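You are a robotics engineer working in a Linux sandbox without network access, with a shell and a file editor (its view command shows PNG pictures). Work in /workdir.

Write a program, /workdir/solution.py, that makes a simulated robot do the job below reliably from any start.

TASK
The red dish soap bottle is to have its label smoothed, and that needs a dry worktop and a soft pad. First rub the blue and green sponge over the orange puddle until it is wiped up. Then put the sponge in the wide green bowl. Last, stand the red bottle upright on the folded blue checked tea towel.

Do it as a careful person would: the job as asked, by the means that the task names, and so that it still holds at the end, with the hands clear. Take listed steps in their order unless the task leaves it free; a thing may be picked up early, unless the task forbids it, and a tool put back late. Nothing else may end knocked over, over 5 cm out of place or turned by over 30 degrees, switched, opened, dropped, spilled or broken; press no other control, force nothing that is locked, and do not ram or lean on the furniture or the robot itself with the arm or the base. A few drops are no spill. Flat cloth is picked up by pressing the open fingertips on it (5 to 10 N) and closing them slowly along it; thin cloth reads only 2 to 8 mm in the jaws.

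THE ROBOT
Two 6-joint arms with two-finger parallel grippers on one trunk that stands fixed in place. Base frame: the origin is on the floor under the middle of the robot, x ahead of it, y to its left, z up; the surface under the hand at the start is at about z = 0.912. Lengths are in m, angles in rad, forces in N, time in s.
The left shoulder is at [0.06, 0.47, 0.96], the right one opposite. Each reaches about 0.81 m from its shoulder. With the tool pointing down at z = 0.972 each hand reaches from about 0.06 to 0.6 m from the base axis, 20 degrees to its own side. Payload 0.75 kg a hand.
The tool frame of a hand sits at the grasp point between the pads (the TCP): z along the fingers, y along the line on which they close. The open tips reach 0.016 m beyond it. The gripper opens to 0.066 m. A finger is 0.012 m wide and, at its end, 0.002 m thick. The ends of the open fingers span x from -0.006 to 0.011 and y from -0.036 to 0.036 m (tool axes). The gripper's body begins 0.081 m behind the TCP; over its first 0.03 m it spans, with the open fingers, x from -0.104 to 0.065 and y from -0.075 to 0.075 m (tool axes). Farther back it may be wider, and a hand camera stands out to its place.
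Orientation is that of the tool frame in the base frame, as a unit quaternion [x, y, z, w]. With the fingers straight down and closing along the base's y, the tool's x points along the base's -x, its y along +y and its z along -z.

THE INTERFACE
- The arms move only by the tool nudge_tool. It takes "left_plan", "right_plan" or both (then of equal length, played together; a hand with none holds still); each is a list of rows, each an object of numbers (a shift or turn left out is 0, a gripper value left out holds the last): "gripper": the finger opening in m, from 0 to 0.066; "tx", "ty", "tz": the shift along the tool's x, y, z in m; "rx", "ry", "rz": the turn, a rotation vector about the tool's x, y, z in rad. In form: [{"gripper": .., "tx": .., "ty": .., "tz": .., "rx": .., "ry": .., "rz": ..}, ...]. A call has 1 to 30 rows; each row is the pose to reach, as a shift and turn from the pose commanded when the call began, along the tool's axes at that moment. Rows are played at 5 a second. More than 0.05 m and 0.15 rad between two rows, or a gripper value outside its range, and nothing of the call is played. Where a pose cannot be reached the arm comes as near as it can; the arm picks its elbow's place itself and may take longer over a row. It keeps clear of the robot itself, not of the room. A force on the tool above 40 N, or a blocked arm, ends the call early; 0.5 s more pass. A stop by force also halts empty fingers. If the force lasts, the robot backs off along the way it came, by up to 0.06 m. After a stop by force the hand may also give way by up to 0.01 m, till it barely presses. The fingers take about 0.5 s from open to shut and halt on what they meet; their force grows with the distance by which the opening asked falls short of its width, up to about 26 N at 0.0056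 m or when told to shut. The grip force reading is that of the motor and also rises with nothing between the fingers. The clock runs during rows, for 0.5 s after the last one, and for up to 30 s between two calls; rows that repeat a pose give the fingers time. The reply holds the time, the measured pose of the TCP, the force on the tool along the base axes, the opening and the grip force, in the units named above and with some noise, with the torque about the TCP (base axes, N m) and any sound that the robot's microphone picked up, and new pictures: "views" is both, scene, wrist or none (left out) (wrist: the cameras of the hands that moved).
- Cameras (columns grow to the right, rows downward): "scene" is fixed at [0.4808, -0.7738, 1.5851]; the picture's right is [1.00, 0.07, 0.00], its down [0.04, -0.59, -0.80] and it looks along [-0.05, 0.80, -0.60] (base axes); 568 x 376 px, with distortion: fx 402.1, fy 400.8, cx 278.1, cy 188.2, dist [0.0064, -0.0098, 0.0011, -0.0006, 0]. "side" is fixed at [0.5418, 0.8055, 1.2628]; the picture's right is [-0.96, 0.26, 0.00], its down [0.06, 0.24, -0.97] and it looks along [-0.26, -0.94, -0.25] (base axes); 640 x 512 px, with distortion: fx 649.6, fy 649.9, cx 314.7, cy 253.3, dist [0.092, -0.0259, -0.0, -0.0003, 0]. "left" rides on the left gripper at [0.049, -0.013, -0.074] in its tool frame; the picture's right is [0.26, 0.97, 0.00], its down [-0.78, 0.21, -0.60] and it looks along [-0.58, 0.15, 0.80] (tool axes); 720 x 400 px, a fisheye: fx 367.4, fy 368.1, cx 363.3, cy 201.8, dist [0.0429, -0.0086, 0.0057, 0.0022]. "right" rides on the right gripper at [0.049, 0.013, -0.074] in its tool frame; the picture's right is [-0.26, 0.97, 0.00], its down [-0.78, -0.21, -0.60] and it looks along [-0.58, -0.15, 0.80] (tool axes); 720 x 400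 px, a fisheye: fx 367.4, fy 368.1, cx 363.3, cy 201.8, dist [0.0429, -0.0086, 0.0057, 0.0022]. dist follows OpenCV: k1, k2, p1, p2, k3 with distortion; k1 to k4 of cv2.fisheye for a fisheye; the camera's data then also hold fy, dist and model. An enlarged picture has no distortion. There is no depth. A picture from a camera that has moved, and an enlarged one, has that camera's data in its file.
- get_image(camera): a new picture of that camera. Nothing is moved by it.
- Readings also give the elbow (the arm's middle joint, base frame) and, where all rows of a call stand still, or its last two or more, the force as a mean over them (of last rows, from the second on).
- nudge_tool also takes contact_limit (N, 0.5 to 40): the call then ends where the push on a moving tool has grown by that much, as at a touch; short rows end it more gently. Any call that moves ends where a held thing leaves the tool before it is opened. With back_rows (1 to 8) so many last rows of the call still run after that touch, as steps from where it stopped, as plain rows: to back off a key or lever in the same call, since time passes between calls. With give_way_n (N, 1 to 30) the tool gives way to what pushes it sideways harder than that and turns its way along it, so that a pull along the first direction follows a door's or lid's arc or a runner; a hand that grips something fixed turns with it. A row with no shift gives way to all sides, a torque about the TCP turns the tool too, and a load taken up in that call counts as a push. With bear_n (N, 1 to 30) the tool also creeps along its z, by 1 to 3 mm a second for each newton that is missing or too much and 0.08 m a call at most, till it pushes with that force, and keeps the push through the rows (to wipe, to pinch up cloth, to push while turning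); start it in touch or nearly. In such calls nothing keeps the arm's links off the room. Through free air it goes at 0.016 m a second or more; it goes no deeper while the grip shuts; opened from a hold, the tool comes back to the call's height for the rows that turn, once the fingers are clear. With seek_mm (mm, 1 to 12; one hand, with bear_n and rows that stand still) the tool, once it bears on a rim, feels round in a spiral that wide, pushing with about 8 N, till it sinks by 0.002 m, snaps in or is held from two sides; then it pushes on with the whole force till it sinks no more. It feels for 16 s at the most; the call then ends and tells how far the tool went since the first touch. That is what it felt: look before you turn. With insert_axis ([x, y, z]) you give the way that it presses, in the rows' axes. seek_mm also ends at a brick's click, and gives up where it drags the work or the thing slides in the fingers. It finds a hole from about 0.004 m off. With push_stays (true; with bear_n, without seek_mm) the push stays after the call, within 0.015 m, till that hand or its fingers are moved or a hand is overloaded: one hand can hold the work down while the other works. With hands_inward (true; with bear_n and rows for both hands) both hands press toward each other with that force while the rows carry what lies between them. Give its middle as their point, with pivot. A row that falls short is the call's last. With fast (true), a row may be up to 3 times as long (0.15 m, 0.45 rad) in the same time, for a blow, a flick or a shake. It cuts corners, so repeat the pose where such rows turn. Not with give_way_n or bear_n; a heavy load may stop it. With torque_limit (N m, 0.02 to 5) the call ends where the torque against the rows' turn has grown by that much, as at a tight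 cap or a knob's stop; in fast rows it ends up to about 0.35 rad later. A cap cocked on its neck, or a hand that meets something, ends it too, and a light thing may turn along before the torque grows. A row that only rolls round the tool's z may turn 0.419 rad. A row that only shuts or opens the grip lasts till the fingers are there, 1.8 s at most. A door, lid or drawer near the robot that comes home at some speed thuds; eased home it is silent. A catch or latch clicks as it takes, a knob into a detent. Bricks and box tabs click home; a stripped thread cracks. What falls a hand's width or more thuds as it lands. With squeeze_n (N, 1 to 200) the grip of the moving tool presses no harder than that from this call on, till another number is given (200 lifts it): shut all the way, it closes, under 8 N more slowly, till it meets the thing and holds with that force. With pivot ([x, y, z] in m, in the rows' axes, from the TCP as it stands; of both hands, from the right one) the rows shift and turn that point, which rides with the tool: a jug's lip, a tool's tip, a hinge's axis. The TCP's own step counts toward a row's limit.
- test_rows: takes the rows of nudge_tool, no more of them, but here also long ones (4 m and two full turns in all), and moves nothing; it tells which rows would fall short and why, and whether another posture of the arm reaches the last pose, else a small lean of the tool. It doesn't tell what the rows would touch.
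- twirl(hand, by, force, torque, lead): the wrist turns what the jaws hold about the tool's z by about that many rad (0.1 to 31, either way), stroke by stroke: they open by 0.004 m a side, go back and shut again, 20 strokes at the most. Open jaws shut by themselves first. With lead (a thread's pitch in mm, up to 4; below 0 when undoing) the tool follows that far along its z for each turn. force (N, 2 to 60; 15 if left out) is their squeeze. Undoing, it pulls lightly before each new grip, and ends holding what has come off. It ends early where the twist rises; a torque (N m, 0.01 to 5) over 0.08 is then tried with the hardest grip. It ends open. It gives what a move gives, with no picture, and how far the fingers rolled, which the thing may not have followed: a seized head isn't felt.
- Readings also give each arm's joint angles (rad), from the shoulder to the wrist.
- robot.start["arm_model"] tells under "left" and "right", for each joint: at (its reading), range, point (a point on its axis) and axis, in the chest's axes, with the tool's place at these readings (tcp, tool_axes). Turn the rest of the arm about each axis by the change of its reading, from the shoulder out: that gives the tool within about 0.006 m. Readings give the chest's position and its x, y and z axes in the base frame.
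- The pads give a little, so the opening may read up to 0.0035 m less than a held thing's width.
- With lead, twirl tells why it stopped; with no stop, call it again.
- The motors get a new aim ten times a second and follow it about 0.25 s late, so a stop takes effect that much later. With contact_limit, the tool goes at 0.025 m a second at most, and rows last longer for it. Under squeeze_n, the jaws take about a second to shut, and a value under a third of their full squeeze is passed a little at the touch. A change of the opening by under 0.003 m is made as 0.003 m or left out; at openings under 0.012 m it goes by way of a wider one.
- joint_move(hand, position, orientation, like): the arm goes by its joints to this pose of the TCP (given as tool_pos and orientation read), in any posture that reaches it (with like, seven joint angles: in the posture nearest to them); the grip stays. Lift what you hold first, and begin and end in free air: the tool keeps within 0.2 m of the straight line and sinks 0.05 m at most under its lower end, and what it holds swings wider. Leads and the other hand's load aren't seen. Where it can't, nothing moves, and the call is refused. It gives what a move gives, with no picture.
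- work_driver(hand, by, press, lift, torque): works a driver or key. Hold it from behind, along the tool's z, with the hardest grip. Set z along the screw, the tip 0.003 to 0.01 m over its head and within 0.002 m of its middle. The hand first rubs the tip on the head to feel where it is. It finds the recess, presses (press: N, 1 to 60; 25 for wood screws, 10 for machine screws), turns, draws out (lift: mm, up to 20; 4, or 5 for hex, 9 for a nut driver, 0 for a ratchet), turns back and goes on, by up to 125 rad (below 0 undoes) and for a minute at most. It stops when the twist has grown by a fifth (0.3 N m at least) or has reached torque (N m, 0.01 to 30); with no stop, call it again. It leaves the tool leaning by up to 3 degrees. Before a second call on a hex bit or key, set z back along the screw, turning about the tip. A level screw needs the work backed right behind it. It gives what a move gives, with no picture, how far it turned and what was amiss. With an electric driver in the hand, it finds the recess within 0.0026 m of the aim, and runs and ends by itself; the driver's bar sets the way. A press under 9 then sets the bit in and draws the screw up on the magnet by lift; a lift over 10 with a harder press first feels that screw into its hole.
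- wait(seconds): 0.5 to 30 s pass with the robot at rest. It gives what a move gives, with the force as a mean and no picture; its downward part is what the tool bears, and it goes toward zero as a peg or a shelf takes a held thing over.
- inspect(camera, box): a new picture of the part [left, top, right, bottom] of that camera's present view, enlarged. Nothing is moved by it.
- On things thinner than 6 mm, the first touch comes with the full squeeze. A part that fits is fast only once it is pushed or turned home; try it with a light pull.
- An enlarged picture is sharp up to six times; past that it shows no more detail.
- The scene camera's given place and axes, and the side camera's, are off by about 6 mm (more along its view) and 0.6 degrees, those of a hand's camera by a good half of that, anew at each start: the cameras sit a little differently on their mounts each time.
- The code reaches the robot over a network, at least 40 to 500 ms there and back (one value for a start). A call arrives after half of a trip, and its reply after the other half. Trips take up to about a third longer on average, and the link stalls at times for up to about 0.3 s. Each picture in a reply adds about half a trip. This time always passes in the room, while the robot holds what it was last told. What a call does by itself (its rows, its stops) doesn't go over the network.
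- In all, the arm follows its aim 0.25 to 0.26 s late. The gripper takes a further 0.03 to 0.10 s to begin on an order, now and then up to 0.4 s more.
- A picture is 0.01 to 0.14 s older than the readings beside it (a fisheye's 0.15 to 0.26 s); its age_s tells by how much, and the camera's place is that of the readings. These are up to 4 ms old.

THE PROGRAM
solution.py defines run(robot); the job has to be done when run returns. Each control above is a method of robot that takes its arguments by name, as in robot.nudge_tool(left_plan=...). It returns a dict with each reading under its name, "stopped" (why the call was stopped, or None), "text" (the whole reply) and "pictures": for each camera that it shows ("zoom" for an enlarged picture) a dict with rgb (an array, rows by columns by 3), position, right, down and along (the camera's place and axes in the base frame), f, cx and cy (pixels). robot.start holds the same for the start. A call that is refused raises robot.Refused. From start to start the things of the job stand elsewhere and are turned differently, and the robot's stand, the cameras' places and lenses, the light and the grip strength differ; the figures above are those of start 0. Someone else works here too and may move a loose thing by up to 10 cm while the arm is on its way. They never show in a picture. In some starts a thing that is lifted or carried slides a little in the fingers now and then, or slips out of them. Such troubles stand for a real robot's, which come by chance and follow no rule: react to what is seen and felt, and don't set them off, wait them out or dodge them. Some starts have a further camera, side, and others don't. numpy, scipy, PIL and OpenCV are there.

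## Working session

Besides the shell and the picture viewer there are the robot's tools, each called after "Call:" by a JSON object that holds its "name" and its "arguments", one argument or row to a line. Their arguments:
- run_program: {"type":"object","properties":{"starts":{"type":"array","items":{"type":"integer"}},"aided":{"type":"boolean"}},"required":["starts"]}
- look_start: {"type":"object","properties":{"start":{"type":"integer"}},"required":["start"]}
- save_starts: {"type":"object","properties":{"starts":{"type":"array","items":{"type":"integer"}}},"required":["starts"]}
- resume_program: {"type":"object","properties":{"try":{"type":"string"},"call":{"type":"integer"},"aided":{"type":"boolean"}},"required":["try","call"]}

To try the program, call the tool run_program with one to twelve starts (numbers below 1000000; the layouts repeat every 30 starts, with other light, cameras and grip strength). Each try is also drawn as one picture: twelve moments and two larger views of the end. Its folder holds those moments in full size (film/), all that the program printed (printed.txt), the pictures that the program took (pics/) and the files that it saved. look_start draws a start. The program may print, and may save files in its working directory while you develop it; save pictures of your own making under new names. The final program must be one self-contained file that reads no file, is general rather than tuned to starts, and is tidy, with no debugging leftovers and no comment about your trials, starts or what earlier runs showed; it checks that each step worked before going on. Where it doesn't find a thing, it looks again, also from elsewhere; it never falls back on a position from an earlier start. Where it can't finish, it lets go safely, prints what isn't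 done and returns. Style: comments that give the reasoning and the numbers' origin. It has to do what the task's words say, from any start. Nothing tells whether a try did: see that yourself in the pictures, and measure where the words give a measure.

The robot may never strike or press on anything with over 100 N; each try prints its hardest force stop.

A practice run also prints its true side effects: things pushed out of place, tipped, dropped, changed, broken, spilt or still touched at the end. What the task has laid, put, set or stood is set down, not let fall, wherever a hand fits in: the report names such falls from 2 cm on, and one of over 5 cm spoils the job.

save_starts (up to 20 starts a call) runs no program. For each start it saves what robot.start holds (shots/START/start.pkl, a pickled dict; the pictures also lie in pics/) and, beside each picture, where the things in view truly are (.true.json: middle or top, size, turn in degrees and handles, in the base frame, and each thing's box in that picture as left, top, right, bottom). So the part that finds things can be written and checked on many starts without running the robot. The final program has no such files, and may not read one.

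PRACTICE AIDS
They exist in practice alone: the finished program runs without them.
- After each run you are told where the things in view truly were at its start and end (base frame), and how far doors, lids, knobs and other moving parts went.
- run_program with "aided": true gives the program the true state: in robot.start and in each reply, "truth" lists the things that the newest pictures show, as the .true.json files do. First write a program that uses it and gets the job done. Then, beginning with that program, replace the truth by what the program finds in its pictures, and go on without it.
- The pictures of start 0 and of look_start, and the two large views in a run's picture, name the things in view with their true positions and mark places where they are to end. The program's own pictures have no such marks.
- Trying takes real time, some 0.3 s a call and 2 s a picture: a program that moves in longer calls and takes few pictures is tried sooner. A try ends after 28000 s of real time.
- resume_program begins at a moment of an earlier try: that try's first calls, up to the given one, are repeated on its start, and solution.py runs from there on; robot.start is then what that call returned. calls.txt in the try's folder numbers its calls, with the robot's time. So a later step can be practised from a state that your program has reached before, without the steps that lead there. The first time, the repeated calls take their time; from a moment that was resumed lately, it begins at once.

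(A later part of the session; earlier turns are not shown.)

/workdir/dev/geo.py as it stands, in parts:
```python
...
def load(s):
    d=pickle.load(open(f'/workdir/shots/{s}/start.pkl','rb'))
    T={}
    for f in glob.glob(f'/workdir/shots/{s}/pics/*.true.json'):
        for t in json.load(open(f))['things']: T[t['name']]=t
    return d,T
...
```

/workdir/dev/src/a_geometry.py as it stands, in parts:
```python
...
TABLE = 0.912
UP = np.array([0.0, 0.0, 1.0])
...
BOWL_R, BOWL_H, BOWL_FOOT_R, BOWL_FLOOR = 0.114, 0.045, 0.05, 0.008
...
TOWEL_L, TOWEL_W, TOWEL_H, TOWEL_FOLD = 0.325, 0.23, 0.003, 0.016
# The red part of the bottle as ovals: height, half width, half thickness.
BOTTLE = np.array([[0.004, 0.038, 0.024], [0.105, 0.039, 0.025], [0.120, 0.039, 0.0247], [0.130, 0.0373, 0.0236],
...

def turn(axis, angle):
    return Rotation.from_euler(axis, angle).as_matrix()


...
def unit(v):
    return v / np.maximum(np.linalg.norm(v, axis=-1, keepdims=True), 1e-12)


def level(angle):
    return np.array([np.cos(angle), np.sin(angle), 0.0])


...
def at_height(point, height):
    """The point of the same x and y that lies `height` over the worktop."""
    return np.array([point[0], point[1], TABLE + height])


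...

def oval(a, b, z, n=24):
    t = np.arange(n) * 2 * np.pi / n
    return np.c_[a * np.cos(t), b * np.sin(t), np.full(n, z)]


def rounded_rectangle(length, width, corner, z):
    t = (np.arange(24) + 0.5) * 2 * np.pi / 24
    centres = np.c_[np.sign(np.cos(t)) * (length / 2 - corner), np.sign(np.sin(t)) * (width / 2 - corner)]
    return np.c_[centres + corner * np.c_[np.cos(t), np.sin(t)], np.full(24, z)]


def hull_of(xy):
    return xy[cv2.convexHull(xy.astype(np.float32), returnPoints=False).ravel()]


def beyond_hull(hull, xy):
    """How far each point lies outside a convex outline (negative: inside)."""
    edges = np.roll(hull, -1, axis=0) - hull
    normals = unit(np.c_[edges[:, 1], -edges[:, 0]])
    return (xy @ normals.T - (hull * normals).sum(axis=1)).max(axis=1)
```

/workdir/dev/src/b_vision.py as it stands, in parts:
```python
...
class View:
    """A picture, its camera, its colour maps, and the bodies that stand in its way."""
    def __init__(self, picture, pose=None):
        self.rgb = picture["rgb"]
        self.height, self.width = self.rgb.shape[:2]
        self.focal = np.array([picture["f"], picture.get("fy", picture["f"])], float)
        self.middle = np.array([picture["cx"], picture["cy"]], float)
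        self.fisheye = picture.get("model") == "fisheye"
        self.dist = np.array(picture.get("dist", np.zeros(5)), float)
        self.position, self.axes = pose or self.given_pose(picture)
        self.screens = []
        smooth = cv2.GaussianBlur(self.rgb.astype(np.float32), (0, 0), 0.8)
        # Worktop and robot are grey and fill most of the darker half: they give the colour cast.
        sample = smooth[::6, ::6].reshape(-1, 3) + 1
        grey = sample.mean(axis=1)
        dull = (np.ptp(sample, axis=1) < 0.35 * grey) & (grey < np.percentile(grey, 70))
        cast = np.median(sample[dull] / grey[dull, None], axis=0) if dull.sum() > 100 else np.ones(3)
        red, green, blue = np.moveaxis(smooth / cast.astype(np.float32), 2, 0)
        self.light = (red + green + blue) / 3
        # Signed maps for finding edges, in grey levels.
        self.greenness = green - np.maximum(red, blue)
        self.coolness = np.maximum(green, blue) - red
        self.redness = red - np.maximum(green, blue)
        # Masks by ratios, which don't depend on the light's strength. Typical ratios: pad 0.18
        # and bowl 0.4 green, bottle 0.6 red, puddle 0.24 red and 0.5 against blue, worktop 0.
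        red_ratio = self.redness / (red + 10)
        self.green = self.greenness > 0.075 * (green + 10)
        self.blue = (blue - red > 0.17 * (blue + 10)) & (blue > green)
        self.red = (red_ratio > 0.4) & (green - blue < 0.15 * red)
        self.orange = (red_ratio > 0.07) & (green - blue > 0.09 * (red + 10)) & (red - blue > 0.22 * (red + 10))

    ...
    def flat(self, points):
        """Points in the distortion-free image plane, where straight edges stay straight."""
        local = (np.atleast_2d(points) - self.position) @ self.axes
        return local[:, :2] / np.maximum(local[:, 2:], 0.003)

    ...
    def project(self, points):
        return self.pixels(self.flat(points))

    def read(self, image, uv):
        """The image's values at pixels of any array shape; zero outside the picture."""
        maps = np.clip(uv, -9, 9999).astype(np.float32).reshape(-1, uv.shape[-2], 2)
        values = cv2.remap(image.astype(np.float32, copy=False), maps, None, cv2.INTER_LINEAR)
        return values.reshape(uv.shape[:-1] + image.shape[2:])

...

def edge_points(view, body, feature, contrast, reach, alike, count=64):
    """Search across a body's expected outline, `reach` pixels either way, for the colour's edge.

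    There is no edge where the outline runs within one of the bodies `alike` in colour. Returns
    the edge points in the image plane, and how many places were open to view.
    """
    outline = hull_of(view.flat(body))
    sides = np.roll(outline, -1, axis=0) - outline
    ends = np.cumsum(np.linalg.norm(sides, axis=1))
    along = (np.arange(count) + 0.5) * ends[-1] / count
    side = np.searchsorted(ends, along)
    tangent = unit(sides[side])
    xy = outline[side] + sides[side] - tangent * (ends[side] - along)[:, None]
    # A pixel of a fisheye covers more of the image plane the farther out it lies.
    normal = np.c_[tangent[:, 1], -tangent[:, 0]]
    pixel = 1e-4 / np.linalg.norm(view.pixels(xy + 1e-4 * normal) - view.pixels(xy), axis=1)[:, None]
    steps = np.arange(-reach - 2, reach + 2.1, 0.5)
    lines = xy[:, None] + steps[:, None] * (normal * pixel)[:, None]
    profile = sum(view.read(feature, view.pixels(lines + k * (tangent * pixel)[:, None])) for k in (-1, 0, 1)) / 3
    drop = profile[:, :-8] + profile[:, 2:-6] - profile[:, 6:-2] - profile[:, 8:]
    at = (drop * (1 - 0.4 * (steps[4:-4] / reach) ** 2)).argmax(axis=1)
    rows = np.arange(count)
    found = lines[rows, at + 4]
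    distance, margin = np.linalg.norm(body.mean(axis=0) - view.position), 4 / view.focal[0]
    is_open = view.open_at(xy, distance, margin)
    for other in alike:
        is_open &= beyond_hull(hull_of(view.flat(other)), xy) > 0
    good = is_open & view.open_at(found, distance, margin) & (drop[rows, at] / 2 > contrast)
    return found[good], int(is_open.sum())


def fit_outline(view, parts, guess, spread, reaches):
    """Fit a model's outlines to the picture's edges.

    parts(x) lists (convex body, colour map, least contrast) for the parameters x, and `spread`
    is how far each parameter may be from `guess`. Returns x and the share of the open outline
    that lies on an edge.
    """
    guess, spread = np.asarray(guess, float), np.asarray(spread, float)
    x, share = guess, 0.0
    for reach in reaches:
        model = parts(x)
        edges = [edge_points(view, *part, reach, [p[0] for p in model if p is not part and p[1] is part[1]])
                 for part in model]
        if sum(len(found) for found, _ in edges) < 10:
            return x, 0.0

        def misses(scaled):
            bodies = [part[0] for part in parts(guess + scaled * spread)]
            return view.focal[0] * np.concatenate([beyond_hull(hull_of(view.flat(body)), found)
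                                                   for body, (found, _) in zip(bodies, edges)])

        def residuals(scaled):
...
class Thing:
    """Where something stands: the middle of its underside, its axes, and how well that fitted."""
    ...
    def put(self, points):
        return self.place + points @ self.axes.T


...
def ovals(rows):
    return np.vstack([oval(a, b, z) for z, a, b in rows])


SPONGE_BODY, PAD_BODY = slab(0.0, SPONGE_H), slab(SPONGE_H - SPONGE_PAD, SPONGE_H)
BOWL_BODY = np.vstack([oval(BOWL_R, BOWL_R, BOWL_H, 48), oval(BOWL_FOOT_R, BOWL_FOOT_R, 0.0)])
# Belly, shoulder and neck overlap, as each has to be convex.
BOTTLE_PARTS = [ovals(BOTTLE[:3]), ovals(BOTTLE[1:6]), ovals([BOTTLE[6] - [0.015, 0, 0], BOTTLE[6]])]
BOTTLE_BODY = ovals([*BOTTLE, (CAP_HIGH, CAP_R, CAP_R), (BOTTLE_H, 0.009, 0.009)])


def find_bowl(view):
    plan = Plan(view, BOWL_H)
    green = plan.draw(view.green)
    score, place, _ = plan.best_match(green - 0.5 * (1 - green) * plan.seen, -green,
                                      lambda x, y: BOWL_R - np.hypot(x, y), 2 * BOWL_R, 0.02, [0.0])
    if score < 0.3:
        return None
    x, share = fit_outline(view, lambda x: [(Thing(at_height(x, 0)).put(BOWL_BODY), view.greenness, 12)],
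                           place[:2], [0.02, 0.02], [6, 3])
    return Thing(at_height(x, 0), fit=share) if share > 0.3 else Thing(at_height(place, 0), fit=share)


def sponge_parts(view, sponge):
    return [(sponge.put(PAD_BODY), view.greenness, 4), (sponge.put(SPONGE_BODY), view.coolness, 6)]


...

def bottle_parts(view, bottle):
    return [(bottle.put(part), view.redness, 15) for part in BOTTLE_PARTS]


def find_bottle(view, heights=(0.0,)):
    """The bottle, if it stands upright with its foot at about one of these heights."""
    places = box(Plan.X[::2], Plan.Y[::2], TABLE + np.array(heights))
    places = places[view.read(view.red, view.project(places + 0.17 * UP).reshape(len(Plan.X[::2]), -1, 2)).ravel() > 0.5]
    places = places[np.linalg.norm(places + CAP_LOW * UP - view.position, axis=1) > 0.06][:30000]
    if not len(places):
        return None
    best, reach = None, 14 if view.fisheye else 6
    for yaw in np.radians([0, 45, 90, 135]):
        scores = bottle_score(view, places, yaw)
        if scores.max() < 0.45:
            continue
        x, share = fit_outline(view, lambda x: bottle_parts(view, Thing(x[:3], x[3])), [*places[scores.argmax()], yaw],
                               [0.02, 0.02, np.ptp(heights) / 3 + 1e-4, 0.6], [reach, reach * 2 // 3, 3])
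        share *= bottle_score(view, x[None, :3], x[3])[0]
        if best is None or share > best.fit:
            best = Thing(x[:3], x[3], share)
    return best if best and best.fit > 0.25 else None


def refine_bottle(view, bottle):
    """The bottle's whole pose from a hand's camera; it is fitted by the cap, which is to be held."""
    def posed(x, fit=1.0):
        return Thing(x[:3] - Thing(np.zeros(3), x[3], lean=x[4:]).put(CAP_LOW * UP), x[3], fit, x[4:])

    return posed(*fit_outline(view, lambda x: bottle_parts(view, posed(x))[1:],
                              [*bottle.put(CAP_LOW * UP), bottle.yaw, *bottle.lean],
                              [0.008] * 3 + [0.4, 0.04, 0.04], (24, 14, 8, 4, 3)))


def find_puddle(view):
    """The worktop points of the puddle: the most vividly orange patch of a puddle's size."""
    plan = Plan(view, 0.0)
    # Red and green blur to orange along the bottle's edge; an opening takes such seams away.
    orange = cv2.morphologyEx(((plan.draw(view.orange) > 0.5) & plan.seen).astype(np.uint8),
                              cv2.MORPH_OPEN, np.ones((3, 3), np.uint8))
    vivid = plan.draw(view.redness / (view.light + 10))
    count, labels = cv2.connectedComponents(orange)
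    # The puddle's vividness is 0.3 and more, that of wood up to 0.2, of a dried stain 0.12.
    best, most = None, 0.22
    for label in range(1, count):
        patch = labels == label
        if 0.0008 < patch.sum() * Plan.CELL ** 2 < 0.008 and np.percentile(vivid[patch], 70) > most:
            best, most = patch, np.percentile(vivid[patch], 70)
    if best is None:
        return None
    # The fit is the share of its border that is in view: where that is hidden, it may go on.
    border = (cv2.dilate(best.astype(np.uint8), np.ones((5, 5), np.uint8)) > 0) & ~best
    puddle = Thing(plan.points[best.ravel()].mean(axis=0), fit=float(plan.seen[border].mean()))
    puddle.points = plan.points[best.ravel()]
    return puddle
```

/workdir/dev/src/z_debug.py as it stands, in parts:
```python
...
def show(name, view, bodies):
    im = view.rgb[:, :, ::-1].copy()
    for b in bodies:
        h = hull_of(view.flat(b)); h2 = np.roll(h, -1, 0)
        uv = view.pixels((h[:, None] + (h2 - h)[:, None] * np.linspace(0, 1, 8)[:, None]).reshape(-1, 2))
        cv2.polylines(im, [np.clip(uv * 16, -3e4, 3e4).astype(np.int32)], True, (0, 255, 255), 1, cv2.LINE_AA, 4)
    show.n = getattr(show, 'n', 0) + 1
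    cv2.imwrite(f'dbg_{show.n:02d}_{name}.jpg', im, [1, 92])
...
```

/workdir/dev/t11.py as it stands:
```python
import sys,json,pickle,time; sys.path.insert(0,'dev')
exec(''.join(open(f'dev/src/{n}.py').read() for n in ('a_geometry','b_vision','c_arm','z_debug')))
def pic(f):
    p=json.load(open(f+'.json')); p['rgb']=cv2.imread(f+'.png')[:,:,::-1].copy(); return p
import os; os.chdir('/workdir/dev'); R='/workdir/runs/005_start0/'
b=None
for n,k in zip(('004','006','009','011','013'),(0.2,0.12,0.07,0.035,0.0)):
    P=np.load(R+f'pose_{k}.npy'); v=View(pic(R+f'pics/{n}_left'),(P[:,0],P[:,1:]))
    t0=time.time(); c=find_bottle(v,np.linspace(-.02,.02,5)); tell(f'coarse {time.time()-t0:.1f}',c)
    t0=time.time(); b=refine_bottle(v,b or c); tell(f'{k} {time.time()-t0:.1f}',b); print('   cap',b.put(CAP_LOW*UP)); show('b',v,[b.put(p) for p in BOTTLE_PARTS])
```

View /workdir/dev/b.png

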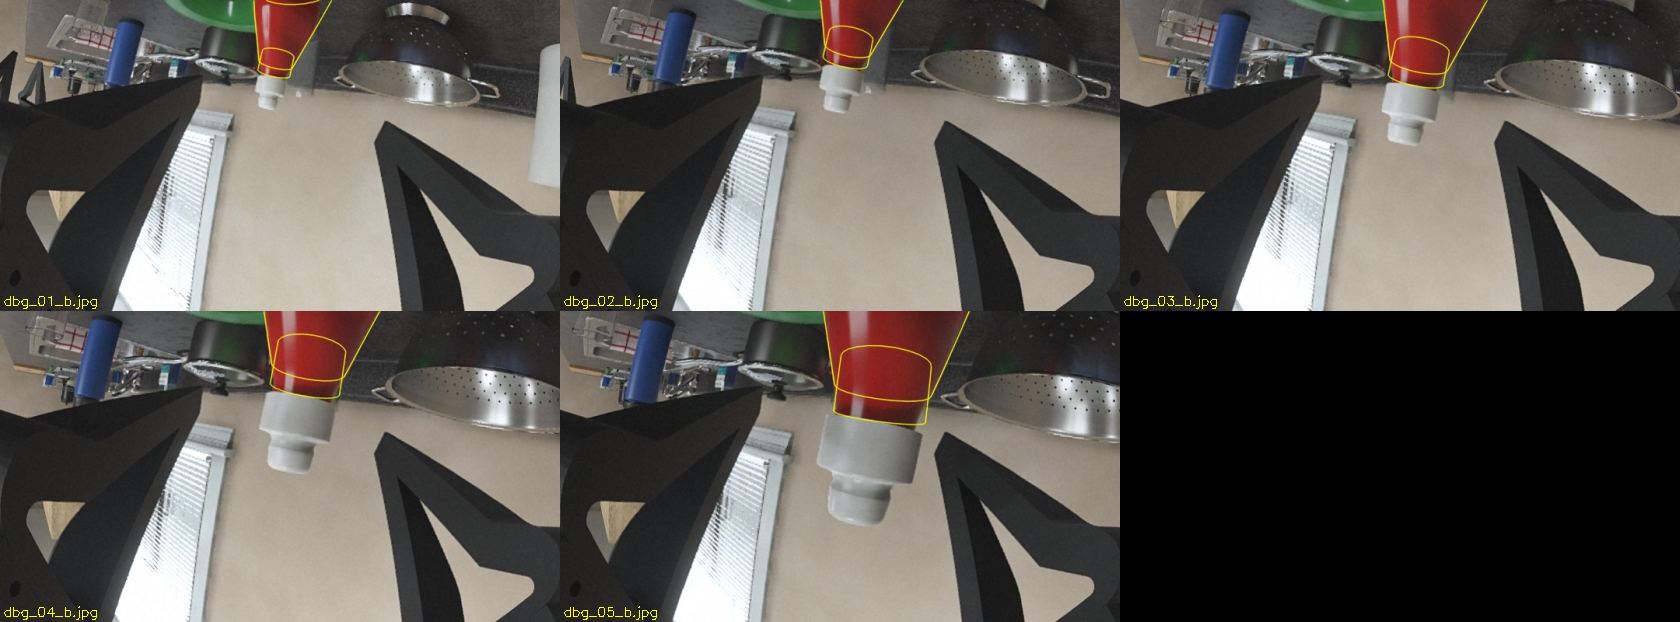

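```bash
cd /workdir && cat > dev/t10.py <<'E'
import sys; sys.path.insert(0,'dev')
from geo import load
VERBOSE=False
exec(open('dev/src/a_geometry.py').read()+open('dev/src/b_vision.py').read())
np.set_printoptions(precision=4,suppress=True,linewidth=200)
zs=np.arange(0.09,0.22,0.0005); us=np.arange(-0.07,0.07,0.00025); W=[]; F=[]
Z=np.array([0.11,0.12,0.13,0.14,0.15,0.16,0.17,0.175,0.18,0.185])
for s in range(40):
    d,T=load(s); v=View(d['pictures']['side']); t=T['dish soap squeeze bottle']; c=at_height(t['centre'],0)
    ac=unit(np.cross(c-v.position,UP)); P=c+zs[:,None,None]*UP+us[None,:,None]*ac
    red=v.read(v.redness,v.project(P.reshape(-1,3)).reshape(len(zs),len(us),2)); red=cv2.GaussianBlur(red,(0,0),2)
    f=abs(ac@level(np.radians(t['yaw']))); dist=np.linalg.norm(c+0.15*UP-v.position); el=np.arcsin((v.position[2]-TABLE-.19)/dist)
    if dist>1.05 or el>0.33: continue
    g=np.gradient(red,axis=1); L,R=g.argmax(1),g.argmin(1); w=(us[R]-us[L])/2
    mid=(L[170]+R[170])//2; top=zs[170+np.gradient(red[:,mid-8:mid+9].mean(1))[170:].argmin()]+0.015*np.tan(el)
    W.append(np.interp(Z+top-0.193,zs,w)); F.append(f)
W=np.array(W); F=np.array(F); o=np.argsort(F); print((np.c_[F,W*1000][o]).round(2))
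for i,z in enumerate(Z):
    r=least_squares(lambda x:((x[0]*F)**x[2]+(x[1]*np.sqrt(1-F**2))**x[2])**(1/x[2])-W[:,i],[.03,.02,2],loss='soft_l1',f_scale=.0003,bounds=([0,0,1],[1,1,3]),x_scale=[.01,.01,1]); print(z,r.x,np.median(np.abs(r.fun)).round(4))
E
python3 dev/t10.py
```

```text
[[  0.12  25.5   25.5    3.86   3.76  19.76  18.    17.5   17.    16.13  14.51]
 [  0.2   26.     7.25   7.25   7.38  20.02  18.25  17.02  16.13  15.13  13.88]
 [  0.21  18.98  17.08  15.73  14.33  11.98 -11.75 -11.75 -12.24 -14.38 -14.5 ]
 [  0.29  27.25   8.57   8.    23.81   6.31   4.63  17.38  16.43  15.25   2.43]
 [  0.47  30.38  12.38  28.96  26.38   9.38   7.09  18.34  17.    15.5    3.38]
 [  0.64  33.88  15.25  15.2   13.92  11.55   8.38   5.72   4.55   3.75   3.13]
 [  0.77  35.8   35.5   34.46  31.09  13.96  10.46   7.25  17.68  15.5   13.75]
 [  0.78  36.25  36.13  34.63  31.25  27.29  23.54  19.54  17.75  15.63  13.33]
 [  0.82  37.5   36.97  32.38  29.31  25.31  20.97 -17.16  15.56 -19.53 -20.63]
 [  0.85  37.5   36.98  35.88  32.86   2.25  24.61  20.61  18.48  16.48 -20.16]
 [  0.88  38.25  37.88  34.21  30.67  26.58  22.    18.17  16.46  14.42  13.08]
 [  0.89  38.     5.7   36.7   32.82  28.59  24.25  20.2   17.89  15.91  14.  ]
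 [  0.89  38.88  38.5    2.88   3.12   2.87  25.12   2.76  18.62  16.5   14.5 ]
 [  0.9   34.34  38.    38.    37.25   3.5    3.    26.7   24.57  22.66   2.84]
 [  0.92  38.5    4.07  36.82   8.69  28.69  24.57  20.13  17.88  15.75   2.5 ]
 [  0.93  39.     5.06   3.74   3.63   3.    25.13  20.76  18.26  16.39   2.  ]
 [  0.96  39.    38.75   4.39   4.38   4.07  25.09   6.13  18.53  15.86   4.43]
 [  0.98  38.25  39.13  38.88   3.32   3.6    3.05   2.88   2.95   2.93   3.05]
 [  0.98  39.13  39.25  37.93  32.73  28.6   23.73  19.15  16.85  14.6   13.13]
 [  0.99  39.38  39.28  38.5   31.77  27.64  23.03  18.8   16.89  14.66  13.75]
 [  1.    39.24  39.13  35.    34.87  30.12  22.49  23.49  22.62  21.63  23.62]
 [  1.    39.21  39.    38.    34.42  29.79  22.25  17.46  15.29  13.33  14.83]
 [  1.    38.88   4.06   4.88   4.5    3.69   3.56   3.63   3.56   3.13   2.94]
 [  1.    38.88  38.75   4.88  33.33   4.08   3.92   4.    18.54  15.7   13.88]
 [  1.    38.75  38.75   3.88   3.88  34.25  30.21   3.06   3.25   3.2   19.38]]
0.11 [0.039  0.0238 1.5817] 0.0002
0.12 [0.0385 0.0073 1.    ] 0.001
0.13 [0.0378 0.0024 1.    ] 0.0032
0.14 [0.0309 0.0078 1.    ] 0.0049
0.15 [0.025 0.012 3.   ] 0.0062
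0.16 [0.0242 0.008  2.9776] 0.0045
0.17 [0.0169 0.0159 1.3928] 0.0023
0.175 [0.0164 0.0152 1.4903] 0.0012
0.18 [0.0143 0.0144 1.5463] 0.001
0.185 [0.0135 0.0043 2.9994] 0.0059
```

```bash
cd /workdir && sed -i 's/red=cv2.GaussianBlur(red,(0,0),2)/red=cv2.GaussianBlur(cv2.morphologyEx(red,cv2.MORPH_CLOSE,np.ones((1,45),np.uint8)),(0,0),2)/' dev/t10.py && python3 dev/t10.py
```

```text
[[  0.12  25.5   25.5   24.51  22.14  19.75  18.    17.39  17.    16.01  14.28]
 [  0.2   26.    25.88  25.     6.88  20.25  18.25  17.26  16.28  15.26  13.89]
 [  0.21  18.85  17.08  15.73  14.33  11.98 -11.85 -11.75 -12.35 -14.38 -14.5 ]
 [  0.29  27.25  27.25  26.31  23.81  20.43  18.88  17.38  16.43  15.25  13.74]
 [  0.47  30.38  30.13  28.96  26.38  22.96  20.21  18.34  17.    15.5    2.91]
 [  0.64  33.88  33.25  32.    28.8   25.47  22.22  19.17  17.27  15.42  13.88]
 [  0.77  35.8   35.5   34.46  31.09  26.8   23.09  19.5   17.68  15.5   13.75]
 [  0.78  36.25  36.13  34.54  31.04  26.96  23.42  19.5   17.58  15.42  13.17]
 [  0.82  37.5   36.97  32.34  29.31  25.31  20.97 -17.25  15.47 -19.53 -20.63]
 [  0.85  37.48  36.88  35.88  32.73  28.47  24.43  20.48  18.34  16.34 -20.41]
 [  0.88  38.25  37.88  34.21  30.67  26.58  22.    18.17  16.46  14.42  13.08]
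 [  0.89  38.    37.82  36.7   32.82  28.59  24.25  20.2   17.89  15.91  14.  ]
 [  0.89  38.75  38.5    2.5   33.62  29.37  25.12  20.62  18.62  16.5   14.5 ]
 [  0.9   38.    38.04   2.75   2.63  28.7   24.41  20.45  18.07  15.82  14.16]
 [  0.92  38.5   38.19  36.82  33.01  28.69  24.57  20.13  17.88  15.75  13.82]
 [  0.93  39.    38.63  36.88  33.89  29.13  25.13  20.76  18.26  16.39  14.13]
 [  0.96  39.    38.75  36.88  33.98  29.87  25.09  20.63  18.53  15.86  14.48]
 [  0.98  38.88  38.93  37.43  33.53  28.98  24.73  20.18  18.1   15.93   2.05]
 [  0.98  39.13  39.18  37.8   32.48  28.43  23.33  18.78  16.6   14.43  13.05]
 [  0.99  39.38  39.28  38.5   31.77  27.64  23.03  18.8   16.89  14.66  13.75]
 [  1.    39.24  39.13  35.    34.87  30.12  22.49  23.49  22.5   21.63  23.62]
 [  1.    39.13  38.96  37.92  34.21  29.54  25.42  20.83  18.5   13.08  14.67]
 [  1.    38.88  38.75  37.62  34.    29.44  25.12  20.69  18.25  16.12   2.44]
 [  1.    38.88  38.75  37.13  33.33  29.42  24.92  20.42  18.54  15.7   13.88]
 [  1.    39.    38.84  37.21  33.3   29.36  24.86  20.25  18.46  15.73  14.09]]
0.11 [0.039  0.0238 1.585 ] 0.0002
0.12 [0.039  0.024  1.6299] 0.0002
0.13 [0.0375 0.0235 1.6822] 0.0003
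0.14 [0.0336 0.0206 1.6152] 0.0006
0.15 [0.0294 0.0188 1.7045] 0.0004
0.16 [0.0248 0.0173 1.7043] 0.0003
0.17 [0.0205 0.0169 1.8519] 0.0003
0.175 [0.0184 0.0163 1.9928] 0.0002
0.18 [0.0158 0.0152 1.9896] 0.0002
0.185 [0.0141 0.0139 2.2592] 0.0005
```

```bash
cd /workdir && python3 - <<'E'
p='dev/src/a_geometry.py'; s=open(p).read()
a=s.index('# The red part of the bottle'); b=s.index('def turn')
s=s[:a]+'''# The red part of the bottle as ovals: height, half width, half thickness, squareness.
BOTTLE = np.array([[0.004, 0.038, 0.023, 2.6], [0.105, 0.039, 0.024, 2.6], [0.120, 0.039, 0.024, 2.6],
                   [0.131, 0.0373, 0.023, 2.5], [0.186, 0.0135, 0.0135, 2.0], [0.193, 0.0125, 0.0125, 2.0]])
CAP_R, CAP_LOW, CAP_HIGH, NOZZLE_R, BOTTLE_H = 0.015, 0.193, 0.211, 0.009, 0.225


'''+s[b:]
a=s.index('def oval('); b=s.index('def rounded_rectangle')
s=s[:a]+'''def oval(z, a, b, squareness=2.0, n=32):
    """A level superellipse."""
    t = np.arange(n) * 2 * np.pi / n
    ring = np.c_[np.cos(t), np.sin(t)]
    return np.c_[np.sign(ring) * abs(ring) ** (2 / squareness) * [a, b], np.full(n, z)]


'''+s[b:]
open(p,'w').write(s)
p='dev/src/b_vision.py'; s=open(p).read()
s=s.replace("return np.vstack([oval(a, b, z) for z, a, b in rows])","return np.vstack([oval(*row) for row in rows])")
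s=s.replace("np.vstack([oval(BOWL_R, BOWL_R, BOWL_H, 48), oval(BOWL_FOOT_R, BOWL_FOOT_R, 0.0)])","ovals([(BOWL_H, BOWL_R, BOWL_R, 2.0, 48), (0.0, BOWL_FOOT_R, BOWL_FOOT_R)])")
s=s.replace('''[ovals(BOTTLE[:3]), ovals(BOTTLE[1:6]), ovals([BOTTLE[6] - [0.015, 0, 0], BOTTLE[6]])]
BOTTLE_BODY = ovals([*BOTTLE, (CAP_HIGH, CAP_R, CAP_R), (BOTTLE_H, 0.009, 0.009)])''','''[ovals(BOTTLE[:3]), ovals(BOTTLE[1:5]), ovals([BOTTLE[5] - [0.015, 0, 0, 0], BOTTLE[5]])]
CAP_PARTS = [ovals([(CAP_LOW, CAP_R, CAP_R), (CAP_HIGH, CAP_R, CAP_R)]),
             ovals([(CAP_LOW + 0.005, NOZZLE_R, NOZZLE_R), (BOTTLE_H - 0.001, NOZZLE_R, NOZZLE_R)])]
BOTTLE_BODY = np.vstack(BOTTLE_PARTS + CAP_PARTS)''')
s=s.replace('''        self.redness = red - np.maximum(green, blue)
''','''        self.redness = red - np.maximum(green, blue)
        self.whiteness = np.maximum(blue - 2 * abs(red - blue), 0)
''')
s=s.replace('''def bottle_parts(view, bottle):
    return [(bottle.put(part), view.redness, 15) for part in BOTTLE_PARTS]
''','''def matt_redness(view, place):
    """The redness without the gleams on a bottle at that place, which are up to 6 mm wide."""
    size = int(0.003 * view.focal[0] / np.linalg.norm(place + CAP_LOW * UP - view.position)) * 2 + 3
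    return cv2.morphologyEx(view.redness, cv2.MORPH_CLOSE, cv2.getStructuringElement(cv2.MORPH_ELLIPSE, (size, size)))
''')
s=s.replace('''        x, share = fit_outline(view, lambda x: bottle_parts(view, Thing(x[:3], x[3])), [*places[scores.argmax()], yaw],
                               [0.02, 0.02, np.ptp(heights) / 3 + 1e-4, 0.6], [reach, reach * 2 // 3, 3])
''','''        place = places[scores.argmax()]
        redness = matt_redness(view, place)
        x, share = fit_outline(view, lambda x: [(Thing(x[:3], x[3]).put(part), redness, 15) for part in BOTTLE_PARTS],
                               [*place, yaw], [0.02, 0.02, np.ptp(heights) / 3 + 1e-4, 0.6], [reach, reach * 2 // 3, 3])
''')
s=s.replace('''    return posed(*fit_outline(view, lambda x: bottle_parts(view, posed(x))[1:],
                              [*bottle.put(CAP_LOW * UP), bottle.yaw, *bottle.lean],
                              [0.008] * 3 + [0.4, 0.04, 0.04], (24, 14, 8, 4, 3)))
''','''    def parts(x):
        return ([(posed(x).put(part), redness, 15) for part in BOTTLE_PARTS[1:]]
                + [(posed(x).put(part), view.whiteness, 12) for part in CAP_PARTS])

    redness = matt_redness(view, bottle.place)
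    return posed(*fit_outline(view, parts, [*bottle.put(CAP_LOW * UP), bottle.yaw, *bottle.lean],
                              [0.008] * 3 + [0.4, 0.04, 0.04], (24, 14, 8, 4, 3)))
''')
open(p,'w').write(s)
s=open('dev/t11.py').read()
s=s.replace("[b.put(p) for p in BOTTLE_PARTS]","[b.put(p) for p in BOTTLE_PARTS+CAP_PARTS]").replace("b=refine_bottle(v,b or c)","b=refine_bottle(v,c)")
open('dev/t11.py','w').write(s)
E
rm -f dev/dbg_*; python3 dev/t11.py; python3 - <<'E'
import cv2,numpy as np,glob
ims=[cv2.resize(cv2.imread(f)[0:300,260:520],None,fx=1.4,fy=1.4) for f in sorted(glob.glob('/workdir/dev/dbg_*'))]
cv2.imwrite('/workdir/dev/b.png',np.hstack(ims[1:]))
E
```

```text
coarse 0.2 [0.4326 0.0694 0.9185] yaw 103.9 lean [0. 0.] fit 0.80
0.2 0.1 [0.45   0.0483 0.9124] yaw 95.0 lean [-0.8  1.1] fit 0.69
   cap [0.4538 0.0512 1.1054]
coarse 0.1 [0.4615 0.042  0.9109] yaw 94.8 lean [0. 0.] fit 0.94
0.12 0.1 [0.4451 0.0522 0.9132] yaw 94.6 lean [7.2 9.7] fit 0.86
   cap [0.4774 0.0283 1.1019]
coarse 0.1 [0.4681 0.0347 0.9093] yaw -0.8 lean [0. 0.] fit 0.89
0.07 0.1 [0.4557 0.044  0.9112] yaw 2.1 lean [6.1 8. ] fit 0.86
   cap [0.4825 0.0234 1.1012]
coarse 0.2 [0.4717 0.0309 0.9089] yaw 107.6 lean [0. 0.] fit 0.71
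0.035 0.1 [0.454  0.0409 0.9118] yaw 107.3 lean [5.4 8.7] fit 0.78
   cap [0.4832 0.0226 1.1017]
coarse 0.2 [0.4887 0.0171 0.9073] yaw 15.2 lean [0. 0.] fit 0.71
0.0 0.1 [0.4665 0.0318 0.9105] yaw 2.1 lean [3.3 5.7] fit 0.70
   cap [0.4857 0.0206 1.1023]
```

View /workdir/dev/b.png

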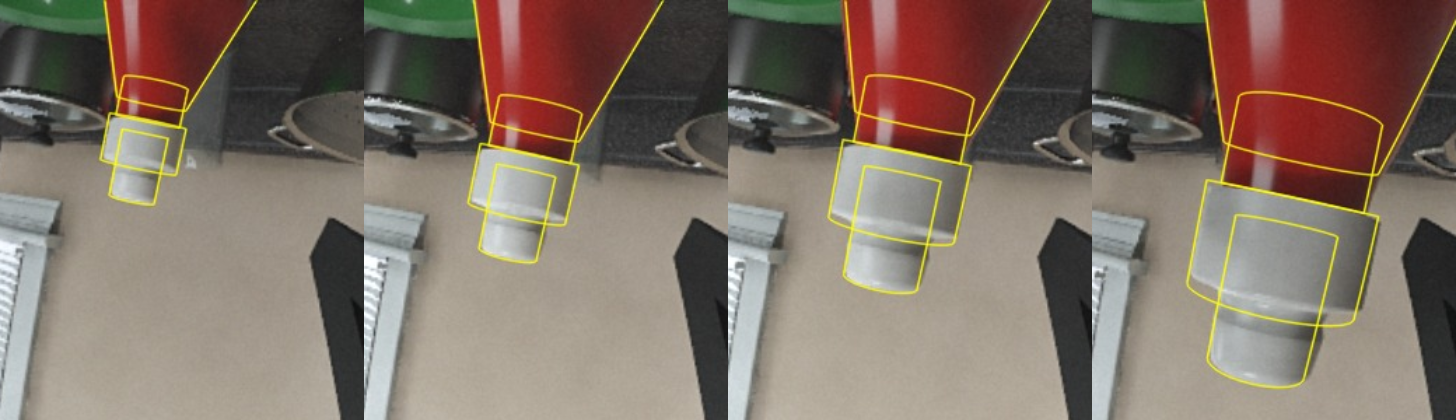

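```bash
cd /workdir && cat > dev/t12.py <<'E'
import sys,json,pickle,time; sys.path.insert(0,'dev')
exec(''.join(open(f'dev/src/{n}.py').read() for n in ('a_geometry','b_vision','c_arm','z_debug')))
def pic(f):
    p=json.load(open(f+'.json')); p['rgb']=cv2.imread(f+'.png')[:,:,::-1].copy(); return p
import os; os.chdir('/workdir/dev'); R='/workdir/runs/005_start0/'
V=[]
for n,k in zip(('004','006','009','011','013'),(0.2,0.12,0.07,0.035,0.0)):
    P=np.load(R+f'pose_{k}.npy'); v=View(pic(R+f'pics/{n}_left'),(P[:,0],P[:,1:])); V.append((v,matt_redness(v,at_height([.483,.019],0))))
def model(m):
    capr,caph,noz,top,neck,z4,r4,g=m
    B=BOTTLE.copy(); B[4]=[z4,r4,r4,2]; B[5]=[CAP_LOW,neck,neck,2]; B[:4,0]+=g
    return [ovals(B[1:5]),ovals([B[5]-[.015,0,0,0],B[5]]),ovals([(CAP_LOW,capr,capr),(caph,capr,capr)]),ovals([(.198,noz,noz),(top-.004,noz,noz),(top,noz-.0025,noz-.0025)])]
def parts(x,i):
    v,red=V[i]; t=Thing(x[8:11]+x[13+3*i:16+3*i],0.0,lean=x[11:13])
    return [(t.put(b),f,12) for b,f in zip(model(x[:8]),(red,red,v.whiteness,v.whiteness))]
x=np.r_[.015,.21,.0093,.2245,.0125,.186,.0135,0,.4857,.0206,.9095,0,0,np.zeros(15)]
for reach in (12,6,3):
    E=[]
    for i,(v,_) in enumerate(V):
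        M=parts(x,i); E.append([edge_points(v,*p,reach,[q[0] for q in M if q is not p and q[1] is p[1]],120)[0] for p in M])
    def res(x):
        return np.r_[np.concatenate([367*beyond_hull(hull_of(V[i][0].flat(p[0])),e) for i in range(5) for p,e in zip(parts(x,i),E[i])]),x[13:]/.0004,x[11:13]/.01]
    x=least_squares(res,x,loss='soft_l1',f_scale=.6,x_scale=[.001]*11+[.01]*2+[.001]*15).x
    print(x[:11],np.degrees(x[11:13]),(x[13:]*1000).round(1),np.median(abs(res(x))))
for i,(v,_) in enumerate(V): show('b',v,[p[0] for p in parts(x,i)])
ims=[cv2.resize(cv2.imread(f'dbg_0{i}_b.jpg')[0:300,260:520],None,fx=1.4,fy=1.4) for i in range(2,6)]
cv2.imwrite('/workdir/dev/b.png',np.hstack(ims))
E
python3 dev/t12.py
```

```text
[0.0148 0.2111 0.009  0.227  0.0129 0.189  0.0139 0.0017 0.4631 0.0404 0.9096] [6.7244 7.55  ] [-0.1 -0.3 -1.2 -0.1 -0.  -0.8  0.5 -0.5 -0.   0.2  0.2  0.7 -0.3  0.9  2. ] 0.8611344400246299
[0.0148 0.211  0.0088 0.2271 0.0127 0.1877 0.0144 0.0015 0.4634 0.0406 0.9096] [6.8502 7.4894] [-0.2 -0.3 -1.3 -0.1  0.  -0.8  0.1 -0.1  0.   0.2  0.1  0.7 -0.   0.5  2. ] 0.7879025803636499
[0.0147 0.211  0.0088 0.2271 0.0128 0.1878 0.0143 0.0015 0.4628 0.0413 0.9097] [7.0123 7.5914] [-0.2 -0.3 -1.3 -0.1  0.  -0.8  0.2 -0.1  0.   0.3 -0.   0.6 -0.1  0.6  1.9] 0.5785740110910214
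```

View /workdir/dev/b.png

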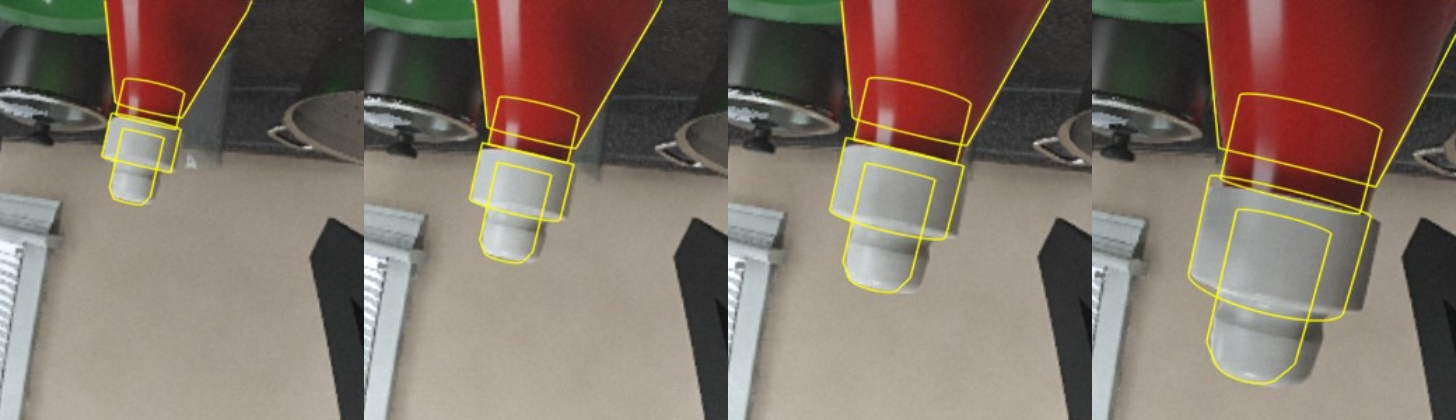

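```bash
cd /workdir && python3 - <<'E'
p='dev/src/b_vision.py'; s=open(p).read()
a=s.index('def edge_points'); b=s.index('    outline = hull_of(view.flat(body))\n    sides')
s=s[:a]+'''class Part(NamedTuple):
    """A convex body whose outline shows in a picture, except where it runs within `covers`."""
    body: np.ndarray
    # A map that drops by at least `contrast` at the outline, or a colour picture that changes so.
    feature: np.ndarray
    contrast: float
    covers: list = []


def edge_points(view, part, reach, count=64):
    """Search across a part's expected outline, `reach` pixels either way, for its edge.

    Returns the edge points in the image plane, and how many places were open to view.
    """
    body, feature, contrast, covers = part
'''+s[b:]
s=s.replace("    for other in alike:","    for other in covers:")
s=s.replace('''    at = (drop * (1''','''    if feature.ndim == 3:
        drop = np.linalg.norm(drop, axis=2)
    at = (drop * (1''')
s=s.replace('''        model = parts(x)
        edges = [edge_points(view, *part, reach, [p[0] for p in model if p is not part and p[1] is part[1]])
                 for part in model]
''','''        edges = [edge_points(view, part, reach) for part in parts(x)]
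''')
s=s.replace('''    parts(x) lists (convex body, colour map, least contrast) for the parameters x, and `spread`
    is how far each parameter may be from `guess`. Returns x and the share of the open outline
    that lies on an edge.''','''    parts(x) lists the model's parts for the parameters x, and `spread` is how far each parameter
    may be from `guess`. Returns x and the share of the open outline that lies on an edge.''')
s=s.replace('''            bodies = [part[0] for part in parts(guess + scaled * spread)]
            return view.focal[0] * np.concatenate([beyond_hull(hull_of(view.flat(body)), found)
                                                   for body, (found, _) in zip(bodies, edges)])''','''            return view.focal[0] * np.concatenate([beyond_hull(hull_of(view.flat(part.body)), found)
                                                   for part, (found, _) in zip(parts(guess + scaled * spread), edges)])''')
s=s.replace("[(Thing(at_height(x, 0)).put(BOWL_BODY), view.greenness, 12)]","[Part(Thing(at_height(x, 0)).put(BOWL_BODY), view.greenness, 12)]")
s=s.replace("[(sponge.put(PAD_BODY), view.greenness, 4), (sponge.put(SPONGE_BODY), view.coolness, 6)]","[Part(sponge.put(PAD_BODY), view.greenness, 4), Part(sponge.put(SPONGE_BODY), view.coolness, 6)]")
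a=s.index('# Belly, shoulder'); b=s.index('def find_bowl')
s=s[:a]+'''# Belly, shoulder, neck, cap and nozzle overlap, as each has to be convex.
BOTTLE_PIECES = [ovals(BOTTLE[:3]), ovals(BOTTLE[1:5]),
                 ovals([(CAP_LOW - 0.015, NECK_R, NECK_R), (CAP_LOW + 0.005, NECK_R, NECK_R)]),
                 ovals([(CAP_LOW, CAP_R, CAP_R), (CAP_HIGH, CAP_R, CAP_R)]),
                 ovals([(CAP_LOW + 0.005, NOZZLE_R, NOZZLE_R), (BOTTLE_H - 0.004, NOZZLE_R, NOZZLE_R),
                        (BOTTLE_H, NOZZLE_R - 0.002, NOZZLE_R - 0.002)])]
BOTTLE_BODY = np.vstack(BOTTLE_PIECES)


'''+s[b:]
s=s.replace('''        self.whiteness = np.maximum(blue - 2 * abs(red - blue), 0)
''','')
s=s.replace("        smooth = cv2.GaussianBlur(self.rgb.astype(np.float32), (0, 0), 0.8)","        self.smooth = smooth = cv2.GaussianBlur(self.rgb.astype(np.float32), (0, 0), 0.8)")
s=s.replace('''def find_bottle(view, heights''','''def bottle_parts(view, redness, bottle):
    belly, shoulder, neck, cap, nozzle = (bottle.put(piece) for piece in BOTTLE_PIECES)
    return [Part(belly, redness, 15, [shoulder]), Part(shoulder, redness, 15, [belly, neck, cap]),
            Part(neck, redness, 15, [shoulder, cap]), Part(cap, view.smooth, 15, [nozzle]),
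            Part(nozzle, view.smooth, 15, [cap])]


def find_bottle(view, heights''')
s=s.replace("lambda x: [(Thing(x[:3], x[3]).put(part), redness, 15) for part in BOTTLE_PARTS],","lambda x: bottle_parts(view, redness, Thing(x[:3], x[3]))[:4],")
a=s.index('    def parts(x):\n        return ([(posed'); b=s.index('def find_puddle')
s=s[:a]+'''    redness = matt_redness(view, bottle.place)
    return posed(*fit_outline(view, lambda x: bottle_parts(view, redness, posed(x))[1:],
                              [*bottle.put(CAP_LOW * UP), bottle.yaw, *bottle.lean],
                              [0.008] * 3 + [0.4, 0.03, 0.03], (20, 12, 7, 4, 3)))


'''+s[b:]
open(p,'w').write(s)
p='dev/src/a_geometry.py'; s=open(p).read()
s=s.replace("import cv2\n","from typing import NamedTuple\n\nimport cv2\n",1)
s=s.replace(", [0.193, 0.0125, 0.0125, 2.0]])","])").replace("CAP_R, CAP_LOW, CAP_HIGH, NOZZLE_R, BOTTLE_H = 0.015,","NECK_R, CAP_R, CAP_LOW, CAP_HIGH, NOZZLE_R, BOTTLE_H = 0.0125, 0.015,")
open(p,'w').write(s)
s=open('dev/t12.py').read()
a=s.index('def model'); b=s.index('x=np.r_[')
s=s[:a]+'''def parts(x,i):
    capr,caph,noz,top,neck,z4,r4,g=x[:8]
    B=BOTTLE.copy(); B[4]=[z4,r4,r4,2]; B[:4,0]+=g
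    BOTTLE_PIECES[:]=[ovals(B[:3]),ovals(B[1:5]),ovals([(.178,neck,neck),(.198,neck,neck)]),ovals([(CAP_LOW,capr,capr),(caph,capr,capr)]),ovals([(.198,noz,noz),(top-.004,noz,noz),(top,noz-.002,noz-.002)])]
    v,red=V[i]; t=Thing(x[8:11]+x[13+3*i:16+3*i],0.0,lean=x[11:13])
    return bottle_parts(v,red,t)[1:]
'''+s[b:]
s=s.replace("edge_points(v,*p,reach,[q[0] for q in M if q is not p and q[1] is p[1]],120)","edge_points(v,p,reach,120)")
open('dev/t12.py','w').write(s)
E
python3 dev/t12.py
```

```text
[0.0151 0.2079 0.0095 0.223  0.0129 0.1861 0.0138 0.0004 0.4802 0.021  0.9099] [-0.0695  1.5745] [-0.1 -0.  -1.2 -0.4  0.4 -0.5 -0.  -0.   0.   0.1 -0.   0.5  0.2 -0.2  0.7] 0.33805165872099646
[0.0151 0.2078 0.0095 0.223  0.0128 0.1857 0.0139 0.0005 0.4799 0.0212 0.9099] [-0.003   1.6613] [-0.1  0.  -1.2 -0.2  0.2 -0.5 -0.  -0.   0.   0.1 -0.   0.6  0.3 -0.2  0.7] 0.40797039514222055
[0.0151 0.2078 0.0095 0.2229 0.0128 0.1856 0.014  0.0004 0.4805 0.0208 0.91  ] [-0.1377  1.4733] [-0.1  0.  -1.2 -0.1  0.1 -0.5 -0.1  0.   0.   0.1  0.   0.5  0.3 -0.2  0.7] 0.12629273668849406
```

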